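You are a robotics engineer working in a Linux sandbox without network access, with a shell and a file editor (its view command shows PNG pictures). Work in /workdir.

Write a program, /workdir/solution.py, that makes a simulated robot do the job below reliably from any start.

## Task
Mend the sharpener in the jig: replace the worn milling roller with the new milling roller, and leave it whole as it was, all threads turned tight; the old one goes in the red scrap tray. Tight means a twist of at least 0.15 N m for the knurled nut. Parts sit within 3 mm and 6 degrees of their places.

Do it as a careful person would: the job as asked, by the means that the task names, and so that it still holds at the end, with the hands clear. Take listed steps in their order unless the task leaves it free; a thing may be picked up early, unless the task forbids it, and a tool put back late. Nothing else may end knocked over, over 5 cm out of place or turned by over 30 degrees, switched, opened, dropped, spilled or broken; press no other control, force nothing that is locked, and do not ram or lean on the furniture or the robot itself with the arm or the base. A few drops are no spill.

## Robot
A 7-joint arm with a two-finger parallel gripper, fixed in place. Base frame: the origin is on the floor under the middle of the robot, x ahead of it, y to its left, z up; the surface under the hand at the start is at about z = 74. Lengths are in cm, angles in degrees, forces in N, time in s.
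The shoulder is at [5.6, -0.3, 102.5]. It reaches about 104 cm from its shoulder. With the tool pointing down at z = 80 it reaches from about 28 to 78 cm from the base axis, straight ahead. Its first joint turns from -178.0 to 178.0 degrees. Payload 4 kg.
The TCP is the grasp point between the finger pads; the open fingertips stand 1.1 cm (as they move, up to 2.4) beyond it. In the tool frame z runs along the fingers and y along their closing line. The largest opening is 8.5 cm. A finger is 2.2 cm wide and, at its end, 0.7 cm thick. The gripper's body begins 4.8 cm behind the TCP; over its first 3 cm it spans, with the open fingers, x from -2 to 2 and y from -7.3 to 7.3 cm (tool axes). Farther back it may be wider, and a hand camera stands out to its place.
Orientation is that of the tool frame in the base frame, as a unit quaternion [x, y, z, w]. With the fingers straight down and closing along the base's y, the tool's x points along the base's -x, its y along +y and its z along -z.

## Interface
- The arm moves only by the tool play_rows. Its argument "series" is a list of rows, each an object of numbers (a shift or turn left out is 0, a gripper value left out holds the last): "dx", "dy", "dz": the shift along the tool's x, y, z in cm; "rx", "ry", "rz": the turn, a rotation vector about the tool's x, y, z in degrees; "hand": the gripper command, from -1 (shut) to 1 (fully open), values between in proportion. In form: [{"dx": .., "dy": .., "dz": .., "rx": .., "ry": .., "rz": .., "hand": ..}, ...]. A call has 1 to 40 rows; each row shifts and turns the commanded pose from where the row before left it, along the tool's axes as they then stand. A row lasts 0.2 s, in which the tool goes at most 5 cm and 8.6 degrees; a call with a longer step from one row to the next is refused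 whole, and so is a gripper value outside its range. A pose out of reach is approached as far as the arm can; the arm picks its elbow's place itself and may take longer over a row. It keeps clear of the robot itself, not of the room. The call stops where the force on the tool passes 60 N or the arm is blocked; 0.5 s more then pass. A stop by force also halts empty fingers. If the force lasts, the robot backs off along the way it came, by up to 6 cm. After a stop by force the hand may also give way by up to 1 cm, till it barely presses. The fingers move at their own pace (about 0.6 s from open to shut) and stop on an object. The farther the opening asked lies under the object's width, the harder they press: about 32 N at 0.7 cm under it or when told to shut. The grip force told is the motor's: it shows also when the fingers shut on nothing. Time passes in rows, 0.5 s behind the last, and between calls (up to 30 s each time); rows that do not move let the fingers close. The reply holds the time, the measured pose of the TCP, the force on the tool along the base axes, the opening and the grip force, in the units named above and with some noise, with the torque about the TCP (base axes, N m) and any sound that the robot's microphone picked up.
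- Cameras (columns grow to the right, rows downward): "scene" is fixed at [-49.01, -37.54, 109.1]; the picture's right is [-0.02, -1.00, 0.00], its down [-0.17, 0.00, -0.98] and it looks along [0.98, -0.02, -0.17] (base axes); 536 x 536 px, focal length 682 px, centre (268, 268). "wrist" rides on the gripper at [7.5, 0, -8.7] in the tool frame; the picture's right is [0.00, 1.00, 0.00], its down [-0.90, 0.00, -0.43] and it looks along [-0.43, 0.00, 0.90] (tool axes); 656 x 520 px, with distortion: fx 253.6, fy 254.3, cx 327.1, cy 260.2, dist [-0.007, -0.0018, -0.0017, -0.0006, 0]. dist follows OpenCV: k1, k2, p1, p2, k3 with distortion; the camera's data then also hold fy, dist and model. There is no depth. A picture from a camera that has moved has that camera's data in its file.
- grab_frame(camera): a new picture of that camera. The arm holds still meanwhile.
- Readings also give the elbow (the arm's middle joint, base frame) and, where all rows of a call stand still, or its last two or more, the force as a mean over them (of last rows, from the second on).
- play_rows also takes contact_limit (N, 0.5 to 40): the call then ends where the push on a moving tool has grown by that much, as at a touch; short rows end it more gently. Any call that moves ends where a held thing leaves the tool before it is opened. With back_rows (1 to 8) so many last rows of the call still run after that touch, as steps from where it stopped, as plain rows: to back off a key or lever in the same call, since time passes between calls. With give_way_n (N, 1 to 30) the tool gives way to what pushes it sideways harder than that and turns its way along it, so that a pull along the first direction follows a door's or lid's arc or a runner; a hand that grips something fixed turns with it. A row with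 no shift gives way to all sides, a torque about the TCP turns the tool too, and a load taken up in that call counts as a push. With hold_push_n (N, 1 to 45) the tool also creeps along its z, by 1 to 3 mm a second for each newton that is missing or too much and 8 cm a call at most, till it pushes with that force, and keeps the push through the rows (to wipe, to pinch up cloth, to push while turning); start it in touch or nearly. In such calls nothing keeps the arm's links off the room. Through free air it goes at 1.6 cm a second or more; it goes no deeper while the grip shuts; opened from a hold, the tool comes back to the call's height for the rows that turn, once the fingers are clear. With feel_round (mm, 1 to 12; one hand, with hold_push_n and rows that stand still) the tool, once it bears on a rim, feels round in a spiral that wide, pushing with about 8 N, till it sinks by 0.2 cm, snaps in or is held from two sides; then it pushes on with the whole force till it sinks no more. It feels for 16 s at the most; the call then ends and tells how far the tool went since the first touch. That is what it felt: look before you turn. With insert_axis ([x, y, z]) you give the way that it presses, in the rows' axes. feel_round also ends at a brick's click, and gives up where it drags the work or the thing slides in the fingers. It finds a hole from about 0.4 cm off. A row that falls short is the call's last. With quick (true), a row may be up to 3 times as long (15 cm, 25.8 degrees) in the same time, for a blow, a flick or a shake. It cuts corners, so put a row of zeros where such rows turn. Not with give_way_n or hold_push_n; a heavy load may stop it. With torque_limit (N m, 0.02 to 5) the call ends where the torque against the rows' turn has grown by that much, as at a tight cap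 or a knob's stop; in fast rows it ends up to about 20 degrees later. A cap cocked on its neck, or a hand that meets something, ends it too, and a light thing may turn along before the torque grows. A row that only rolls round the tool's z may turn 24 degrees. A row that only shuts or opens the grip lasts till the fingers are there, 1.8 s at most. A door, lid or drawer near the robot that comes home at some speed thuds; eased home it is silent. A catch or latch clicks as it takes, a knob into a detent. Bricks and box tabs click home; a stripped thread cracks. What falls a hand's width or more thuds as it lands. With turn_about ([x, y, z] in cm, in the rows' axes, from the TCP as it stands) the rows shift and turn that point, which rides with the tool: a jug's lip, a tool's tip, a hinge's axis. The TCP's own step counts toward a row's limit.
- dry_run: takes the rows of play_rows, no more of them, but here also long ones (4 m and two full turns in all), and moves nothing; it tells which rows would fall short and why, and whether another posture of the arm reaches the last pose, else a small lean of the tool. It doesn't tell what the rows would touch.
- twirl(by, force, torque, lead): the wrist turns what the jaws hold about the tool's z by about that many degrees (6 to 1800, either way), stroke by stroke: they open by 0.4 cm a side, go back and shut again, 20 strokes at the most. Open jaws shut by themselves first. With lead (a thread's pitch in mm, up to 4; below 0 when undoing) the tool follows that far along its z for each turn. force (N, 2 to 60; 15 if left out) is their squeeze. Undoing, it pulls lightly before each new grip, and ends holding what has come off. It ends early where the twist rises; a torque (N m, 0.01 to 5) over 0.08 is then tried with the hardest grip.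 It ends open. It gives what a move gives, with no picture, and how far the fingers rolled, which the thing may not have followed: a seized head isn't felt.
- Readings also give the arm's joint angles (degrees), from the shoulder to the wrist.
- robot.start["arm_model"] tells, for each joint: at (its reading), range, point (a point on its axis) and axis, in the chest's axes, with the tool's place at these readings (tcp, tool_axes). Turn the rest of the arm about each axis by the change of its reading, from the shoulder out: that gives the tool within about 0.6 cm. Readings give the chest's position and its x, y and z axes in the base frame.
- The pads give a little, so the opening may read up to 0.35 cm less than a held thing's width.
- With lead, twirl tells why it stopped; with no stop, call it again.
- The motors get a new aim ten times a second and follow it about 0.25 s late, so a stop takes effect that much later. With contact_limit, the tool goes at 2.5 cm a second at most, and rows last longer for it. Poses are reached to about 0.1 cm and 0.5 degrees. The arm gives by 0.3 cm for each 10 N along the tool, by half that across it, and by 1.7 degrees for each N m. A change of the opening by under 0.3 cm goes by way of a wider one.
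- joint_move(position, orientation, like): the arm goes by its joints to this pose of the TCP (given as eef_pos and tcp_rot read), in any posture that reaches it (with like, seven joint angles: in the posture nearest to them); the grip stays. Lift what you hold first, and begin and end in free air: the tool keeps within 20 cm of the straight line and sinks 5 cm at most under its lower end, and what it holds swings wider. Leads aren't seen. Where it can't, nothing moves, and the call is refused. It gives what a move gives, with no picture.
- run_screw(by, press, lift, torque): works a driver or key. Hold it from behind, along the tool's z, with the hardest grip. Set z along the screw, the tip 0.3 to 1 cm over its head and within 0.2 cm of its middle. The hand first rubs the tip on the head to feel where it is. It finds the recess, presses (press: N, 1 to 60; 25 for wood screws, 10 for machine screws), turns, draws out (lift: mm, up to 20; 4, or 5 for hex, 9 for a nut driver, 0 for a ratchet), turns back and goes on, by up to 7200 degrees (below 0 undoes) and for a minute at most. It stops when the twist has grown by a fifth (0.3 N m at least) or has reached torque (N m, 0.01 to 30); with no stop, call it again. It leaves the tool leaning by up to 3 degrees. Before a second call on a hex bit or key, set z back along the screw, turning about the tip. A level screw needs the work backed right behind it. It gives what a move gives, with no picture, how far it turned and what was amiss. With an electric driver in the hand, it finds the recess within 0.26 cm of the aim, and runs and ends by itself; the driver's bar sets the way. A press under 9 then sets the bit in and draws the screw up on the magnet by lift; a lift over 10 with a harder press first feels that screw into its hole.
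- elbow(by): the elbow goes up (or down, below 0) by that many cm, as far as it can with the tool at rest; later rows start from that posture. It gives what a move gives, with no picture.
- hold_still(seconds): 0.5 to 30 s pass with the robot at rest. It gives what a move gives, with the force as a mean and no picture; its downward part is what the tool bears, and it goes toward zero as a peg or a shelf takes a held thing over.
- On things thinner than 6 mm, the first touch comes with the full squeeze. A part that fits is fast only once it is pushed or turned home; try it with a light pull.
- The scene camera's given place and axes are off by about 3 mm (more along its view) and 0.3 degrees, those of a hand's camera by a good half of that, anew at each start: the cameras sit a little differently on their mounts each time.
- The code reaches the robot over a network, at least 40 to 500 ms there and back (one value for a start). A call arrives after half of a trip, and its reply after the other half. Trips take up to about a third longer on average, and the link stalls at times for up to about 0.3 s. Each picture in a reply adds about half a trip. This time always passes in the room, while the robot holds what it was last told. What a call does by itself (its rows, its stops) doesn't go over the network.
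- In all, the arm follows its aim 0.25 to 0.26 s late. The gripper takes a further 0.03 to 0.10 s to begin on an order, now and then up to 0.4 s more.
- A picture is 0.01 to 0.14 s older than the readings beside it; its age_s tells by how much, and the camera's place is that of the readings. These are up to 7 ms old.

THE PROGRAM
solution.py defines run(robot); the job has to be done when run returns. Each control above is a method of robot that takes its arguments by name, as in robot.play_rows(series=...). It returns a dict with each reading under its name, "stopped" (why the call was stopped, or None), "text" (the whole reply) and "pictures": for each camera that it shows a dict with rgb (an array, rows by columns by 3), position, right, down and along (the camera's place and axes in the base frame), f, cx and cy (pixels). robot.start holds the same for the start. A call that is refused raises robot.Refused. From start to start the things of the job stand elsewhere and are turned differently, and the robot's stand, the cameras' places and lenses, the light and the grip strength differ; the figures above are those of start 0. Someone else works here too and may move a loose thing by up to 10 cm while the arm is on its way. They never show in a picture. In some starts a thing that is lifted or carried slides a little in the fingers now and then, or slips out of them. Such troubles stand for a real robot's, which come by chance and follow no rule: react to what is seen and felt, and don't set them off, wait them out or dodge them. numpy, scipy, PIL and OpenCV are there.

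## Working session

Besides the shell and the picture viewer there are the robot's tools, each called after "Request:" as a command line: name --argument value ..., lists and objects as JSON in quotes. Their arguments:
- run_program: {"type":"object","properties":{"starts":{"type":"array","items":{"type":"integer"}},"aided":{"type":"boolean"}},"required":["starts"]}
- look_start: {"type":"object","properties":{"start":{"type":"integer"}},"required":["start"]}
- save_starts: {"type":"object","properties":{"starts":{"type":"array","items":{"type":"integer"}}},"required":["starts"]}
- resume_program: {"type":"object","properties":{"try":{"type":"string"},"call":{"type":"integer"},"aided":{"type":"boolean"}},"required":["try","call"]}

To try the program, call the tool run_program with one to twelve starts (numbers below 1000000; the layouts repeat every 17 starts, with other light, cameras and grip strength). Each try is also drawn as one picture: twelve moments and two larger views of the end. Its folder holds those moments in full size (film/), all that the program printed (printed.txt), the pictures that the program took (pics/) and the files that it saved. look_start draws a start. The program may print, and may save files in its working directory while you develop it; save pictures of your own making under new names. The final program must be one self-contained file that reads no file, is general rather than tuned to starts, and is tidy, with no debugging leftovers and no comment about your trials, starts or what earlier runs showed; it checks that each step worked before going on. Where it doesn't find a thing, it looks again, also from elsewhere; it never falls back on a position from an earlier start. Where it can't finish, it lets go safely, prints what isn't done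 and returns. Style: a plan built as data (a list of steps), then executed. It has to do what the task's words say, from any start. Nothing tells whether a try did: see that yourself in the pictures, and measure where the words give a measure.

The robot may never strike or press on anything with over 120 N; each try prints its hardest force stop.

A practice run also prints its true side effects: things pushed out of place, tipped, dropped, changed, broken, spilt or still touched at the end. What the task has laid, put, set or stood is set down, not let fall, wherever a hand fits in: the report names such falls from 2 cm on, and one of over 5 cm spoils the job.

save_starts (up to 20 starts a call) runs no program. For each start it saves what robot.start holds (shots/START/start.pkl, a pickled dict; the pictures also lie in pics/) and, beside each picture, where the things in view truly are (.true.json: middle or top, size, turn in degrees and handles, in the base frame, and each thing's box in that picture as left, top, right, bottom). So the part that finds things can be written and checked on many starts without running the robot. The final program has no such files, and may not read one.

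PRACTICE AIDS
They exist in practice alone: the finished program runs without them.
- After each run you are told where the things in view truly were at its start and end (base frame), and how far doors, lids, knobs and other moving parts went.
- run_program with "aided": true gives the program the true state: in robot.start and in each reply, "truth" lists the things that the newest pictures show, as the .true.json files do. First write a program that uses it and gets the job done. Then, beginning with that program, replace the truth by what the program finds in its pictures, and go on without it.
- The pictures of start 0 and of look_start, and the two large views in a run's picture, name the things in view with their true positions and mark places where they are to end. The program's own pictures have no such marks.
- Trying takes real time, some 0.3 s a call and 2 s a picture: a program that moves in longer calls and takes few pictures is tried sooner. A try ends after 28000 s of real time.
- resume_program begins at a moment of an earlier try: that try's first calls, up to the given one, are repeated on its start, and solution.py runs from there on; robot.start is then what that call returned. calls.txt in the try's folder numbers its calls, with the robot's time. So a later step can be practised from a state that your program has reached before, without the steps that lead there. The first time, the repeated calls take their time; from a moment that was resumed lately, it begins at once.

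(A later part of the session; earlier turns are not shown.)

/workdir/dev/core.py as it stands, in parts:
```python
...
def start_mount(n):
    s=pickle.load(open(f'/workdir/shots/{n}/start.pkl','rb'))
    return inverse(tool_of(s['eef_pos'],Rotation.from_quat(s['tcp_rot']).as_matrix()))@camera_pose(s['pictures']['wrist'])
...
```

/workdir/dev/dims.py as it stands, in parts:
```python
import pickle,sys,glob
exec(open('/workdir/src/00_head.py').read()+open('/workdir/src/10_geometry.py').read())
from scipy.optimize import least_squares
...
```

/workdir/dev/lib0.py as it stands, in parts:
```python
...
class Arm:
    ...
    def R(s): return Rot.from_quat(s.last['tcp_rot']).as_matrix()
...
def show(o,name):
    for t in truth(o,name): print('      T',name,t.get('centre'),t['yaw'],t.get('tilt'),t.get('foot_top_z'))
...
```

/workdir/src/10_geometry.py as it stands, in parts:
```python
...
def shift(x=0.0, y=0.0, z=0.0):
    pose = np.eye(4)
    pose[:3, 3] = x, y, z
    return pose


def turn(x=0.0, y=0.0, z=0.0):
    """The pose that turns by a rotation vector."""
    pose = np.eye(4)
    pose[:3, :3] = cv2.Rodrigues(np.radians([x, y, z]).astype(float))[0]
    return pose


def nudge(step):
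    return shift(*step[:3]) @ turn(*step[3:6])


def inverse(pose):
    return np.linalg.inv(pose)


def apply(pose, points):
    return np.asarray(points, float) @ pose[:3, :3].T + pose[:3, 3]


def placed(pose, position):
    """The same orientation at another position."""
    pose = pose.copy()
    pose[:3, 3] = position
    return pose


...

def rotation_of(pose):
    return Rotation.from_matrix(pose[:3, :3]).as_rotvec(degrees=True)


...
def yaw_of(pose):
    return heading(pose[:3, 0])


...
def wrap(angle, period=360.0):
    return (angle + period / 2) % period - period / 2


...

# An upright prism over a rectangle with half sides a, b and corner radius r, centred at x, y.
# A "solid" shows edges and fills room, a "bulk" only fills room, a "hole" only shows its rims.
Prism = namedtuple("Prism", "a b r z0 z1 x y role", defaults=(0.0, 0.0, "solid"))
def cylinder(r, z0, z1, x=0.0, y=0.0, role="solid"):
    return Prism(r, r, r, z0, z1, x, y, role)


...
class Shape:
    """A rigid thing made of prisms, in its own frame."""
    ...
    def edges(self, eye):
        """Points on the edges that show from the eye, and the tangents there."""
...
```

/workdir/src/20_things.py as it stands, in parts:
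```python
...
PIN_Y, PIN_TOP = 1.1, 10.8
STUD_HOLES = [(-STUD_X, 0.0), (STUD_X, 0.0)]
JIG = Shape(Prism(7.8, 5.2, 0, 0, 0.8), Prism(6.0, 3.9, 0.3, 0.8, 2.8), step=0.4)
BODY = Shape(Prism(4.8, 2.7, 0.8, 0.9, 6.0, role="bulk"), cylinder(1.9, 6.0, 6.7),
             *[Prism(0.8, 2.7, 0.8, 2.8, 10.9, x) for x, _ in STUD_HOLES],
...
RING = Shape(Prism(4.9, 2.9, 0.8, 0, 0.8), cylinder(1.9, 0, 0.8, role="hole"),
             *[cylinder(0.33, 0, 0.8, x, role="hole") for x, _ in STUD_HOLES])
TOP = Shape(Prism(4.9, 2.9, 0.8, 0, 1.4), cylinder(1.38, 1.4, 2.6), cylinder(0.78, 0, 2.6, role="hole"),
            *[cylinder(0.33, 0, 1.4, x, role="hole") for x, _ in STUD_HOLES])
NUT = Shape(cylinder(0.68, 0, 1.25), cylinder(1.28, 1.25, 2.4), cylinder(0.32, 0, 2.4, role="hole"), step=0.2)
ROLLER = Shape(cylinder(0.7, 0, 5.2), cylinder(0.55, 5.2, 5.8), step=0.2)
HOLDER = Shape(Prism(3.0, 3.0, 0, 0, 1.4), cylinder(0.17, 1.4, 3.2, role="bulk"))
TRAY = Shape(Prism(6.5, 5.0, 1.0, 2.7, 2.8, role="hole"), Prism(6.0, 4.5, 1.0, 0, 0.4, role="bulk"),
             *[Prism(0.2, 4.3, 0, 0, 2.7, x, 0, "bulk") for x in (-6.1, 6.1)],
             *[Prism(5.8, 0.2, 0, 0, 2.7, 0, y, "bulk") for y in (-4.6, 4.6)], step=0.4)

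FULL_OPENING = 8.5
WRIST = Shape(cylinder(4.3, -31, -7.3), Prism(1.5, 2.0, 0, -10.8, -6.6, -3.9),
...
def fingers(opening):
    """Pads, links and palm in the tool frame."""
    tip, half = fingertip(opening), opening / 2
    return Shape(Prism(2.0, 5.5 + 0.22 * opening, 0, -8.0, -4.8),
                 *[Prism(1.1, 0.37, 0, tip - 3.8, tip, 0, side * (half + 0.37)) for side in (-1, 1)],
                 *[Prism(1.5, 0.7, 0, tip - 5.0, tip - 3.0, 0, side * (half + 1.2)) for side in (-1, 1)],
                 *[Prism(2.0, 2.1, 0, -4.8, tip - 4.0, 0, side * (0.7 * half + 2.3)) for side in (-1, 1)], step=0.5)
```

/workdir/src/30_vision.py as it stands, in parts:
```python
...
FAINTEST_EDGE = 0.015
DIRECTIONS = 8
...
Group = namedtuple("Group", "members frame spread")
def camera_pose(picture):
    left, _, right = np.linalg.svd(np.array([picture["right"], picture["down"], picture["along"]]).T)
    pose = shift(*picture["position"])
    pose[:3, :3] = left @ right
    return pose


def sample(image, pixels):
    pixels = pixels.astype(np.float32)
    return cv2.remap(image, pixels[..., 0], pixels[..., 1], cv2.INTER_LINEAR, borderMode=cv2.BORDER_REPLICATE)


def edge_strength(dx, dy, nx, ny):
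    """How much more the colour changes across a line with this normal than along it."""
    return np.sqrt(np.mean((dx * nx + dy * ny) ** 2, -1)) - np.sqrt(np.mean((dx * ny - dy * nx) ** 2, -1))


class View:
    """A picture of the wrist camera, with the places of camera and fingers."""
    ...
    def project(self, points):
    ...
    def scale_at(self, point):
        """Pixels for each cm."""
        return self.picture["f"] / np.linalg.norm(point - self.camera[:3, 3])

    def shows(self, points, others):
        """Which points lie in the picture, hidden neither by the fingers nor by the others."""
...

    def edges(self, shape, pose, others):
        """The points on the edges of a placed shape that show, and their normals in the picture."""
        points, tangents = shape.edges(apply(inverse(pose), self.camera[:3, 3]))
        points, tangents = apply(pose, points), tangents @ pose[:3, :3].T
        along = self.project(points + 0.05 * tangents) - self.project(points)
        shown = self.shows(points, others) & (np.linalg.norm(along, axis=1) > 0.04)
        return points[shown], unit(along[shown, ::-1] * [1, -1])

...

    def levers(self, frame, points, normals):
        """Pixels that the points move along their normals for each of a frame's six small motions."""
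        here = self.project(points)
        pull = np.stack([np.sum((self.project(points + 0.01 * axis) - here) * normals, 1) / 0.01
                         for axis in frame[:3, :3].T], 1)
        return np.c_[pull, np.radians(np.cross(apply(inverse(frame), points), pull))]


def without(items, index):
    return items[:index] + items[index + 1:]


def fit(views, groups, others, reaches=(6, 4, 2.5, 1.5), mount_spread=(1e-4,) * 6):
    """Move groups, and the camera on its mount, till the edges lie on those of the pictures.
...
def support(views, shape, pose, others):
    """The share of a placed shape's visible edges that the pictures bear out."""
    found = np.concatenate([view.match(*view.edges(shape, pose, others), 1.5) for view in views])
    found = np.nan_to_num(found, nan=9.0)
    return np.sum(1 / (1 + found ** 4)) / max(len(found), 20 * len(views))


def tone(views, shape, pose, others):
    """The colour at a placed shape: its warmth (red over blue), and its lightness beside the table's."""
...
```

View /tmp/a.png

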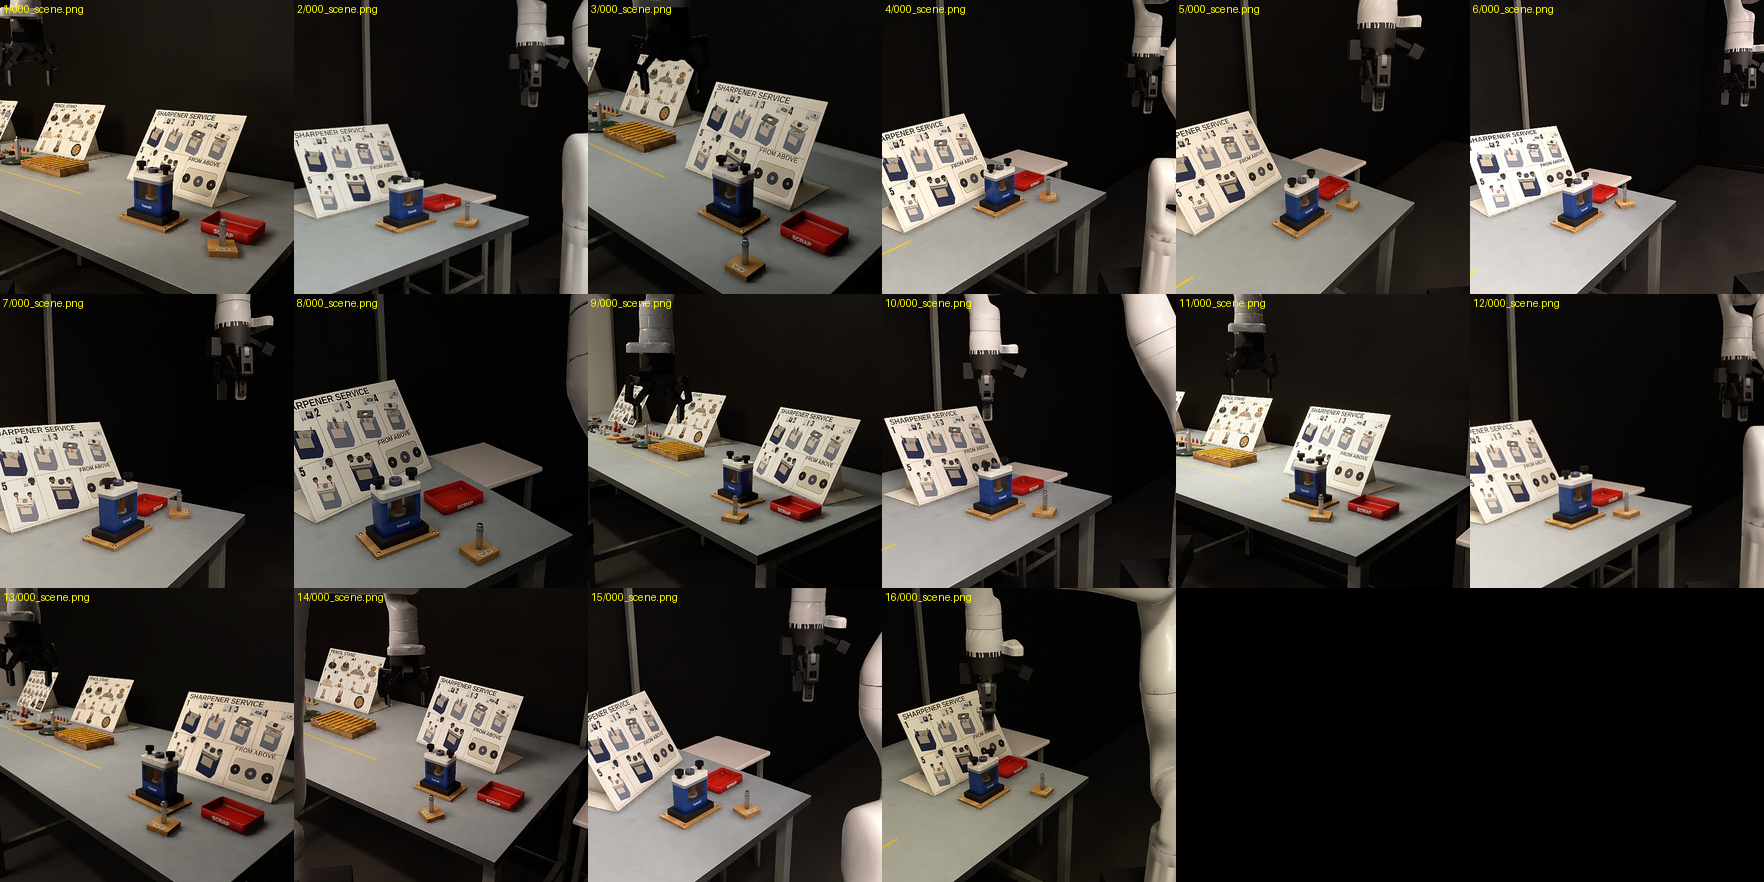

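```bash
cd /workdir; python3 - <<'E'
s=open('src/10_geometry.py').read()
s=s.replace('''def rotation_of(pose):''','''def pivoted(pose, frame, step):
    """The pose after a motion that is given in another frame."""
    return frame @ nudge(step) @ inverse(frame) @ pose


def rotation_of(pose):''')
s=s.replace('''# An upright prism over''','''def grid(*axes):
    return np.array(list(product(*axes)), float)


def around(extent, step):
    """Evenly spaced values on both sides of 0."""
    return step * np.arange(-round(extent / step), round(extent / step) + 1)


# An upright prism over''')
open('src/10_geometry.py','w').write(s)

s=open('src/20_things.py').read()
s=s.replace("cylinder(1.9, 6.0, 6.7)","cylinder(2.0, 6.0, 6.7)").replace("Prism(6.5, 5.0, 1.0, 2.7, 2.8","Prism(6.5, 5.0, 0.9, 2.7, 2.8")
s=s.replace('''FULL_OPENING = 8.5''','''RING_HOME, TOP_HOME, ROLLER_HOME = shift(z=10.9), shift(z=11.7), shift(0, PIN_Y, 6.7)
NUT_HOMES = [shift(x, y, 13.1) for x, y in STUD_HOLES]
ON_HOLDER = shift(z=1.4)
PITCH, THREAD_LENGTH = 0.1, 0.6
SHARPENER = Shape(*[prism._replace(x=prism.x + at[0, 3], z0=prism.z0 + at[2, 3], z1=prism.z1 + at[2, 3])
                    for shape, at in [(JIG, np.eye(4)), (TOP, TOP_HOME), *[(NUT, at) for at in NUT_HOMES]]
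                    for prism in shape.prisms], Prism(4.8, 2.7, 0.8, 0.9, 11.7, role="bulk"), step=0.4)

# Where the fingers take a part: its width there, the height of the grip on a standing and on a
# lying part, how far the tips reach past it, and the shifts along the part that are worth trying.
Grip = namedtuple("Grip", "width height waist bite shifts")

# period: the turn after which it looks the same (0 if round); rests: the tilts at which it comes
# to rest; warmth, lightness: the ranges of its colour; proof: the support that its edges must find.
Kind = namedtuple("Kind", "shape period rests warmth lightness proof grip", defaults=(None,))

GREY, ANY = (-0.3, 0.25), (0.0, 2.0)
SHARPENER_KIND = Kind(SHARPENER, 180, (0,), (-1, 1), ANY, 0.5)
TRAY_KIND = Kind(TRAY, 180, (0,), (0.35, 1), ANY, 0.5)
HOLDER_KIND = Kind(HOLDER, 90, (0,), (0.2, 0.7), ANY, 0.5)
NUT_KIND = Kind(NUT, 0, (0, 65, 90, 180), GREY, (0, 0.65), 0.45, Grip(2.55, 1.85, 1.8, 0.5, (0,)))
TOP_KIND = Kind(TOP, 180, (0, 180), GREY, (0.4, 2), 0.5, Grip(5.8, 0.7, 0.7, 0.52, (0, -1.5, 1.5, -3, 3)))
RING_KIND = Kind(RING, 180, (0,), GREY, (0.25, 2), 0.5, Grip(5.8, 0.4, 0.4, 0.28, (0, -1.5, 1.5, -3, 3)))
WORN_KIND = Kind(ROLLER, 0, (0, 90, 180), (0.3, 1), ANY, 0.4, Grip(1.38, 5.0, 3.4, 0.6, (0,)))
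NEW_KIND = WORN_KIND._replace(warmth=(-0.4, 0.3))


class Thing:
    """A thing of the job: where it was last seen, and where it belongs on the sharpener's body."""

    def __init__(self, name, kind, home=None):
        self.name, self.kind, self.shape, self.home = name, kind, kind.shape, home
        self.pose = None
        self.mounted = False

    @property
    def middle(self):
        return apply(self.pose, self.shape.middle)


def orientations(kind, tilts):
    """Orientations that cover all the ways in which a thing can lie at these tilts."""
    fine = np.degrees(0.8 / kind.shape.radius)
    spins = np.arange(0, kind.period, fine) if kind.period else [0]
    for tilt in tilts:
        count = max(1, round(360 * np.sin(np.radians(tilt)) / max(fine, 25 if kind.period else 0)))
        for bearing, spin in product(np.arange(count) * 360 / count, spins):
            yield turn(z=bearing) @ turn(y=tilt) @ turn(z=spin - bearing)


def resting(shape, orientation, point):
    """The pose in which a shape's middle is over a point and its lowest spot is level with it."""
    middle = apply(orientation, shape.middle)
    return placed(orientation, point - [middle[0], middle[1], apply(orientation, shape.skin)[:, 2].min()])


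FULL_OPENING = 8.5''')
open('src/20_things.py','w').write(s)

s=open('src/30_vision.py').read()
s=s.replace('''    def edges(self, shape, pose, others):
        """The points on the edges of a placed shape that show, and their normals in the picture."""''','''    def edges(self, shape, pose, others=None):
        """Points on a placed shape's edges and their normals in the picture; with others, those that show."""''')
s=s.replace('''        shown = self.shows(points, others) & (np.linalg.norm(along, axis=1) > 0.04)
''','''        shown = np.linalg.norm(along, axis=1) > 0.04
        if others is not None:
            shown &= self.shows(points, others)
''')
s=s.replace('''    def levers(self, frame''','''    def edge_maps(self, others, slack):
        """For each direction, how near each pixel is to an edge that the others don't account for."""
        unknown = np.ones(self.size[::-1], np.uint8)
        for prism, (points, _) in zip(self.fingers.prisms, self.fingers.outlines):
            corners = np.vstack([np.c_[points, np.full(len(points), z)] for z in (prism.z0, prism.z1)])
            cv2.fillConvexPoly(unknown, cv2.convexHull(self.project(apply(self.tool, corners)).astype(np.int32)), 0)
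        for index, other in enumerate(others):
            points, normals = self.edges(*other, without(others, index))
            for pixel, along in zip(self.project(points), 2.5 * normals[:, ::-1] * [1, -1]):
                cv2.line(unknown, np.rint(pixel - along).astype(int), np.rint(pixel + along).astype(int), 0, 2)
        unknown[[0, -1]] = unknown[:, [0, -1]] = 0
        disc = cv2.getStructuringElement(cv2.MORPH_ELLIPSE, (2 * slack + 1,) * 2)
        maps = []
        for angle in np.arange(DIRECTIONS) * np.pi / DIRECTIONS:
            strength = edge_strength(self.dx, self.dy, np.float32(np.cos(angle)), np.float32(np.sin(angle)))
            strength = np.clip(strength / FAINTEST_EDGE - 0.6, 0, None)
            maps.append(cv2.dilate(unknown * strength / (1 + strength), disc))
        return maps - 0.7 * np.mean(maps, 0)

    def blank(self, points, others):
        """Whether all the points show, with no edge at any of them."""
        pixels = self.project(points)[None]
        slope = np.hypot(sample(self.dx, pixels), sample(self.dy, pixels))
        return slope.max() < 3 * FAINTEST_EDGE and self.shows(points, others).all()

    def levers(self, frame''')
s+='''

def scan(views, shape, turns, centres, shifts, others, count):
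    """The likeliest poses of a shape that rests, in one of some orientations, near one of some points."""
    maps = [view.edge_maps(others, max(1, round(0.25 * view.scale_at(np.mean(centres, 0))))) for view in views]
    rated = []
    for orientation, centre in product(turns, centres):
        pose, scores = resting(shape, orientation, centre), 0
        for view, edge_map in zip(views, maps):
            points, normals = view.edges(shape, pose)
            some = slice(None, None, 1 + len(points) // 80)
            columns, rows = np.clip(np.rint(view.project(points[some] + shifts[:, None])), 0, view.size - 1).astype(int).T
            directions = np.rint(np.arctan2(normals[some, 1], normals[some, 0]) / np.pi * DIRECTIONS).astype(int)
            scores = scores + edge_map[directions[:, None] % DIRECTIONS, rows, columns].mean(0)
        rated.append((scores.max(), shift(*shifts[scores.argmax()]) @ pose))
    return [pose for _, pose in sorted(rated, key=lambda pair: -pair[0])[:count]]


def red_spot(picture, height):
    """Where the largest red patch of a picture lies at a height, or None."""
    red, green, blue = cv2.GaussianBlur(picture["rgb"], (0, 0), 1).astype(float).transpose(2, 0, 1)
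    labels, count = ndimage.label(red > 2.4 * np.maximum(green, blue) + 15)
    if count == 0:
        return None
    row, column = np.argwhere(labels == 1 + np.bincount(labels.ravel())[1:].argmax()).mean(0)
    camera = camera_pose(picture)
    ray = camera[:3, :3] @ [column - picture["cx"], row - picture["cy"], picture["f"]]
    return camera[:3, 3] + ray * (height - camera[2, 3]) / ray[2] if ray[2] < 0 else None
'''
open('src/30_vision.py','w').write(s)
E
cat > dev/t2.py <<'E'
exec(open('/workdir/dev/core.py').read())
for i in range(17):
    s=pickle.load(open(f'/workdir/shots/{i}/start.pkl','rb'))
    import json
    T={}
    for f in glob.glob(f'/workdir/shots/{i}/**/*.true.json',recursive=True):
        j=json.load(open(f)); j=j if isinstance(j,list) else j.get('things',j)
        for t in j: T[t['name']]=t
    c=np.array(T['sharpener top']['centre'])+apply(turn(z=-135),[20,6,0])
    print(i,(red_spot(s['pictures']['scene'],75.5)-c)[:2],end=' ')
print()
ims=[]
for n in range(12):
    S=pickle.load(open(f'/workdir/runs/006_start{n}/shots.pkl','rb')); M=start_mount(n)
    v=View(S[0]['pic'],M,np.eye(4),S[0]['width']); T={t['name']:t for t in S[0]['truth']}
    c=np.r_[T['scrap tray']['centre'][:2],74]
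    others=[]; out=[]
    for kind,name in ((SHARPENER_KIND,'sharpener top'),(TRAY_KIND,'scrap tray'),(HOLDER_KIND,'roller holder')):
        t0=time.time()
        ps=scan([v],kind.shape,list(orientations(kind,kind.rests)),c+grid(around(24,12),around(24,12),[0]),grid(around(6,.5),around(6,.5),[0]),others,5)
        t1=time.time(); R=[]
        for p in ps:
            (m,),_=fit([v],[Group([(kind.shape,p)],p,(.5,.5,.3,.3,.3,5))],others); p=m@p
            R.append((support([v],kind.shape,p,others),p))
        s,p=max(R,key=lambda r:r[0]); others.append((kind.shape,p))
        print(n,name,'%.1f %.1f s'%(t1-t0,time.time()-t1),np.array([r[0] for r in R]),p[:3,3]-np.r_[T[name]['centre'][:2],74],round(wrap(yaw_of(p)-T[name]['yaw'],kind.period),1),np.array(tone([v],kind.shape,p,others[:-1])))
E
python3 dev/t2.py
```

```text
0 [-1.55  0.71] 1 [-0.53 -0.25] 2 [ 0.35 -1.06] 3 [-0.59 -0.05] 4 [-0.71 -0.16] 5 [-0.16 -0.51] 6 [-1.58 -0.72] 7 [-2.19 -1.68] 8 [-0.01  0.  ] 9 [-0.8  -0.24] 10 [-1.76 -2.36] 11 [0.02 1.03] 12 [-1.12 -1.18] 13 [-0.29  0.26] 14 [-0.21  0.05] 15 [0.19 1.07] 16 [-1.07  0.1 ] 
0 sharpener top 9.1 0.2 s [0.8  0.81 0.81 0.8  0.8 ] [ 0.01 -0.12 -0.36] 0.1 [0.03 0.69]
0 scrap tray 2.1 0.1 s [0.96 0.63 0.62 0.75 0.5 ] [-0.02 -0.77 -1.2 ] -0.1 [0.76 0.11]
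0 roller holder 0.7 0.1 s [0.88 0.88 0.87 0.39 0.37] [-0.04 -0.07 -0.3 ] 0.1 [0.39 0.58]
1 sharpener top 10.1 0.2 s [0.77 0.77 0.77 0.77 0.77] [-0.36 -0.08 -0.12] 0.1 [0.13 0.69]
1 scrap tray 2.2 0.1 s [0.97 0.97 0.97 0.48 0.51] [-0.45 -0.79 -0.86] -0.1 [0.85 0.06]
1 roller holder 0.8 0.1 s [0.76 0.75 0.75 0.75 0.64] [-0.51 -0.21 -0.24] 0.4 [0.52 0.59]
2 sharpener top 11.9 0.3 s [0.75 0.75 0.75 0.75 0.75] [-0.02 -0.2  -0.18] 0.1 [0.07 0.69]
2 scrap tray 2.6 0.1 s [0.94 0.94 0.94 0.94 0.59] [-0.09 -0.89 -1.01] -0.0 [0.77 0.12]
2 roller holder 0.8 0.1 s [0.72 0.73 0.72 0.34 0.41] [-0.16 -0.21 -0.29] -0.3 [0.39 0.7 ]
3 sharpener top 11.6 0.3 s [0.88 0.88 0.88 0.88 0.88] [ 0.2  -0.26 -0.22] -0.0 [0.06 0.64]
3 scrap tray 2.8 0.1 s [0.64 0.97 0.7  0.97 0.59] [ 0.16 -0.89 -0.97] -0.0 [0.79 0.09]
3 roller holder 1.0 0.1 s [0.96 0.95 0.38 0.38 0.41] [ 0.08 -0.2  -0.41] 0.5 [0.43 0.55]
4 sharpener top 12.7 0.3 s [0.78 0.78 0.43 0.78 0.78] [-0.11  0.06  0.19] 0.0 [0.06 0.65]
4 scrap tray 2.8 0.1 s [0.97 0.97 0.97 0.97 0.76] [-0.19 -0.64 -0.73] -0.2 [0.81 0.08]
4 roller holder 0.7 0.1 s [0.73 0.73 0.72 0.51 0.47] [-0.28  0.02 -0.22] -0.2 [0.41 0.7 ]
5 sharpener top 9.0 0.2 s [0.79 0.79 0.79 0.79 0.79] [ 0.06 -0.03  0.13] -0.0 [0.07 0.7 ]
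5 scrap tray 2.0 0.1 s [0.99 0.98 0.58 0.98 0.89] [ 0.02 -0.8  -0.89] 0.1 [0.82 0.08]
5 roller holder 0.7 0.1 s [0.86 0.87 0.84 0.87 0.44] [-0.08 -0.02 -0.02] -0.0 [0.39 0.68]
6 sharpener top 10.1 0.2 s [0.83 0.83 0.83 0.83 0.83] [-0.17  0.02  0.1 ] 0.1 [0.06 0.68]
6 scrap tray 2.1 0.1 s [0.98 0.98 0.98 0.98 0.7 ] [-0.22 -0.67 -0.78] 0.1 [0.76 0.11]
6 roller holder 0.7 0.1 s [0.84 0.83 0.82 0.42 0.54] [-0.23 -0.13 -0.2 ] -0.1 [0.37 0.69]
7 sharpener top 9.1 0.2 s [0.76 0.76 0.76 0.76 0.76] [ 0.12  0.04 -0.09] -0.2 [0.11 0.66]
7 scrap tray 2.3 0.1 s [0.9  0.81 0.65 0.75 0.5 ] [-0.02 -0.72 -1.15] -0.4 [0.77 0.12]
7 roller holder 0.7 0.1 s [0.77 0.53 0.77 0.46 0.48] [-0.    0.03 -0.23] -0.7 [0.44 0.63]
8 sharpener top 8.8 0.2 s [0.86 0.86 0.86 0.86 0.86] [ 0.17 -0.02 -0.13] -0.0 [0.07 0.65]
8 scrap tray 2.0 0.1 s [0.81 0.95 0.64 0.76 0.55] [ 0.05 -0.78 -1.16] -0.1 [0.68 0.19]
8 roller holder 0.7 0.1 s [0.94 0.94 0.58 0.5  0.39] [ 0.03  0.01 -0.51] -0.1 [0.38 0.7 ]
9 sharpener top 8.9 0.2 s [0.87 0.87 0.87 0.87 0.87] [ 0.21 -0.2  -0.2 ] 0.1 [0.1  0.65]
9 scrap tray 2.0 0.1 s [0.94 0.94 0.94 0.6  0.37] [ 0.16 -0.82 -1.  ] 0.0 [0.75 0.14]
9 roller holder 0.7 0.1 s [0.86 0.86 0.86 0.86 0.44] [ 0.07 -0.13 -0.43] -0.1 [0.41 0.72]
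10 sharpener top 9.6 0.2 s [0.79 0.79 0.79 0.79 0.79] [-0.09 -0.05 -0.1 ] 0.1 [0.08 0.66]
10 scrap tray 2.0 0.1 s [0.97 0.97 0.97 0.97 0.97] [-0.18 -0.75 -0.96] 0.1 [0.82 0.06]
10 roller holder 0.7 0.1 s [0.96 0.95 0.57 0.56 0.5 ] [-0.22  0.02 -0.21] -0.2 [0.4  0.78]
11 sharpener top 13.0 0.3 s [0.78 0.78 0.78 0.78 0.78] [ 0.04 -0.02 -0.05] 0.0 [0.09 0.62]
11 scrap tray 2.8 0.1 s [0.65 0.79 0.8  0.71 0.62] [0.08 1.04 0.86] 0.2 [0.71 0.16]
11 roller holder 0.7 0.1 s [0.81 0.79 0.78 0.41 0.38] [-0.03 -0.09 -0.24] -0.2 [0.43 0.59]
```

```bash
cd /workdir && ls -la . src dev && wc -l src/* dev/* && cat src/00_head.py src/10_geometry.py
```

```text
.:
total 40
drwxr-xr-x  8 agent agent 4096 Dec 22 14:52 .
drwxr-xr-x 22 root  root  4096 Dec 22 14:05 ..
drwxr-xr-x  2 agent agent 4096 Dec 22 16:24 dev
drwxr-xr-x  2 agent agent 4096 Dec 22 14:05 pics
drwxr-xr-x 25 agent agent 4096 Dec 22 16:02 runs
drwxr-xr-x 19 agent agent 4096 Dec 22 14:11 shots
-rw-r--r--  1 agent agent 5207 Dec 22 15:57 solution.py
drwxr-xr-x  2 agent agent 4096 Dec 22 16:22 src
drwxr-xr-x  3 agent agent 4096 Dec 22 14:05 start0

dev:
total 52
drwxr-xr-x 2 agent agent 4096 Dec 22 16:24 .
drwxr-xr-x 8 agent agent 4096 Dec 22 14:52 ..
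-rw-r--r-- 1 agent agent 1622 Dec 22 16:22 core.py
-rw-r--r-- 1 agent agent  671 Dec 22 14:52 d1.py
-rw-r--r-- 1 agent agent 1226 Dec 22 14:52 d2.py
-rw-r--r-- 1 agent agent 4129 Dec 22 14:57 dims.py
-rw-r--r-- 1 agent agent 4254 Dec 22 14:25 lib0.py
-rw-r--r-- 1 agent agent  947 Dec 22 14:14 mont.py
-rwxr-xr-x 1 agent agent  343 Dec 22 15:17 pp.sh
-rw-r--r-- 1 agent agent  828 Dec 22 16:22 t1.py
-rw-r--r-- 1 agent agent 1540 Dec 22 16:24 t2.py

src:
total 40
drwxr-xr-x 2 agent agent  4096 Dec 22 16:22 .
drwxr-xr-x 8 agent agent  4096 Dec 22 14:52 ..
-rw-r--r-- 1 agent agent   782 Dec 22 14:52 00_head.py
-rw-r--r-- 1 agent agent  7088 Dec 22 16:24 10_geometry.py
-rw-r--r-- 1 agent agent  5432 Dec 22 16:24 20_things.py
-rw-r--r-- 1 agent agent 11467 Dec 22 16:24 30_vision.py
   23 src/00_head.py
  182 src/10_geometry.py
   99 src/20_things.py
  214 src/30_vision.py
   27 dev/core.py
    8 dev/d1.py
   16 dev/d2.py
   69 dev/dims.py
   90 dev/lib0.py
   17 dev/mont.py
    2 dev/pp.sh
   14 dev/t1.py
   26 dev/t2.py
  787 total
"""Replace the worn milling roller of the sharpener that stands in the jig.

Every thing is described by a few prisms. Their edges are fitted to the wrist camera's pictures,
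on the table as well as between the fingers. The job is the list PLAN; each of its steps looks
where its part is, brings it to its goal and checks the result. A step that goes wrong starts
over from whatever is then seen.

Lengths are in cm and angles in degrees; a pose is a 4 x 4 matrix in the base frame.
"""
from collections import namedtuple
from itertools import product

import cv2
import numpy as np
from scipy import ndimage
from scipy.spatial.transform import Rotation

UP = np.array([0.0, 0.0, 1.0])


class Trouble(Exception):
    """A step went wrong in a way that a fresh attempt may cure."""


# ---------------------------------------------------------------------------------------------
# Poses and shapes
# ---------------------------------------------------------------------------------------------

def shift(x=0.0, y=0.0, z=0.0):
    pose = np.eye(4)
    pose[:3, 3] = x, y, z
    return pose


def turn(x=0.0, y=0.0, z=0.0):
    """The pose that turns by a rotation vector."""
    pose = np.eye(4)
    pose[:3, :3] = cv2.Rodrigues(np.radians([x, y, z]).astype(float))[0]
    return pose


def nudge(step):
    return shift(*step[:3]) @ turn(*step[3:6])


def inverse(pose):
    return np.linalg.inv(pose)


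def apply(pose, points):
    return np.asarray(points, float) @ pose[:3, :3].T + pose[:3, 3]


def placed(pose, position):
    """The same orientation at another position."""
    pose = pose.copy()
    pose[:3, 3] = position
    return pose


def raised(pose, height):
    return shift(z=height) @ pose


def pivoted(pose, frame, step):
    """The pose after a motion that is given in another frame."""
    return frame @ nudge(step) @ inverse(frame) @ pose


def rotation_of(pose):
    return Rotation.from_matrix(pose[:3, :3]).as_rotvec(degrees=True)


def heading(vector):
    return np.degrees(np.arctan2(vector[1], vector[0]))


def yaw_of(pose):
    return heading(pose[:3, 0])


def tilt_of(pose):
    return np.degrees(np.arccos(np.clip(pose[2, 2], -1, 1)))


def wrap(angle, period=360.0):
    return (angle + period / 2) % period - period / 2


def apart(one, other):
    """Level distance between two poses."""
    return np.linalg.norm(one[:2, 3] - other[:2, 3])


def unit(vectors):
    return vectors / np.maximum(np.linalg.norm(vectors, axis=-1, keepdims=True), 1e-9)


def grid(*axes):
    return np.array(list(product(*axes)), float)


def around(extent, step):
    """Evenly spaced values on both sides of 0."""
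    return step * np.arange(-round(extent / step), round(extent / step) + 1)


# An upright prism over a rectangle with half sides a, b and corner radius r, centred at x, y.
# A "solid" shows edges and fills room, a "bulk" only fills room, a "hole" only shows its rims.
Prism = namedtuple("Prism", "a b r z0 z1 x y role", defaults=(0.0, 0.0, "solid"))


def cylinder(r, z0, z1, x=0.0, y=0.0, role="solid"):
    return Prism(r, r, r, z0, z1, x, y, role)


def outline(prism, step):
    """Points round a prism's base, and the outward normals there."""
    points, normals = [], []
    arc = int(np.clip(round(prism.r * 1.6 / step), 4, 12)) if prism.r > 0.1 else 0
    a, b = prism.a - prism.r, prism.b - prism.r
    corners = np.array([[a, b], [-a, b], [-a, -b], [a, -b], [a, b]])
    for k in range(4):
        side = round(np.linalg.norm(corners[k + 1] - corners[k]) / step)
        angles = np.r_[(np.arange(arc) + 0.5) / max(arc, 1), np.ones(side)]
        share = np.r_[np.zeros(arc), (np.arange(side) + 0.5) / max(side, 1)]
        normal = np.c_[np.cos((k + angles) * np.pi / 2), np.sin((k + angles) * np.pi / 2)]
        points.append(corners[k] + np.outer(share, corners[k + 1] - corners[k]) + prism.r * normal)
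        normals.append(normal)
    return np.vstack(points) + [prism.x, prism.y], np.vstack(normals)


class Shape:
    """A rigid thing made of prisms, in its own frame."""

    def __init__(self, *prisms, step=0.3):
        self.prisms, self.step = prisms, step
        self.outlines = [outline(prism, step) for prism in prisms]
        self.filled = np.array([p[:7] for p in prisms if p.role != "hole"])
        self.skin = np.vstack([
            np.c_[points, np.full(len(points), z)]
            for prism, (points, _) in zip(prisms, self.outlines) if prism.role != "hole"
            for z in np.linspace(prism.z0, prism.z1, 2 + int((prism.z1 - prism.z0) / 2 / step))])
        self.middle = (self.skin.min(0) + self.skin.max(0)) / 2
        self.radius = np.linalg.norm(self.skin - self.middle, axis=1).max()

    def distance(self, points):
        """Signed distance of points from the shape."""
        a, b, r, z0, z1, x, y = self.filled.T
        u = np.abs(points[..., 0, None] - x) - (a - r)
        v = np.abs(points[..., 1, None] - y) - (b - r)
        side = np.hypot(np.maximum(u, 0), np.maximum(v, 0)) + np.minimum(np.maximum(u, v), 0) - r
        end = np.maximum(z0 - points[..., 2, None], points[..., 2, None] - z1)
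        outside = np.hypot(np.maximum(side, 0), np.maximum(end, 0))
        return (outside + np.minimum(np.maximum(side, end), 0)).min(-1)

    def hides(self, points, eye):
        """Which points the shape hides from the eye."""
        rays = unit(eye - points)
        nearest = np.einsum("ij,ij->i", self.middle - points, rays)
        miss = np.linalg.norm(points + nearest[:, None] * rays - self.middle, axis=1)
        travel = np.maximum(nearest - self.radius, 0.08)
        end = np.minimum(nearest + self.radius, np.linalg.norm(eye - points, axis=1))
        hidden = np.zeros(len(points), bool)
        going = np.flatnonzero((miss < self.radius) & (travel < end))
        while len(going):
            gap = self.distance(points[going] + travel[going, None] * rays[going])
            hidden[going] = gap < -0.012
            travel[going] += np.maximum(gap, 0.12)
            going = going[~hidden[going] & (travel[going] < end[going])]
        return hidden

    def edges(self, eye):
        """Points on the edges that show from the eye, and the tangents there."""
        found = []
        for prism, (points, normals) in zip(self.prisms, self.outlines):
            if prism.role == "bulk":
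                continue
            facing = np.einsum("ij,ij->i", normals, eye[:2] - points) > 0
            tangents = np.c_[-normals[:, 1], normals[:, 0], np.zeros(len(points))]
            for z, in_view in ((prism.z1, eye[2] > prism.z1), (prism.z0, eye[2] < prism.z0)):
                shown = in_view | (facing & (prism.role == "solid"))
                found.append((np.c_[points, np.full(len(points), z)][shown], tangents[shown]))
            if prism.role == "solid":
                count = max(2, round((prism.z1 - prism.z0) / self.step))
                heights = prism.z0 + (np.arange(count) + 0.5) / count * (prism.z1 - prism.z0)
                for k in np.flatnonzero(facing != np.roll(facing, 1)):
                    graze = np.tile((points[k] + points[k - 1]) / 2, (count, 1))
                    found.append((np.c_[graze, heights], np.tile(UP, (count, 1))))
        points, tangents = (np.vstack(part) for part in zip(*found))
        shown = ~self.hides(points, eye)
        return points[shown], tangents[shown]


def gap_between(shape, pose, others):
    """The least distance of a shape from other (shape, pose) pairs; below 0 where they overlap."""
    skin, gap = apply(pose, shape.skin), 5.0
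    for other, at in others:
        local = apply(inverse(at), skin)
        local = local[np.linalg.norm(local - other.middle, axis=1) < other.radius + gap]
        if len(local):
            theirs = apply(inverse(pose) @ at, other.skin)
            gap = min(gap, other.distance(local).min(), shape.distance(theirs).min())
    return gap
```

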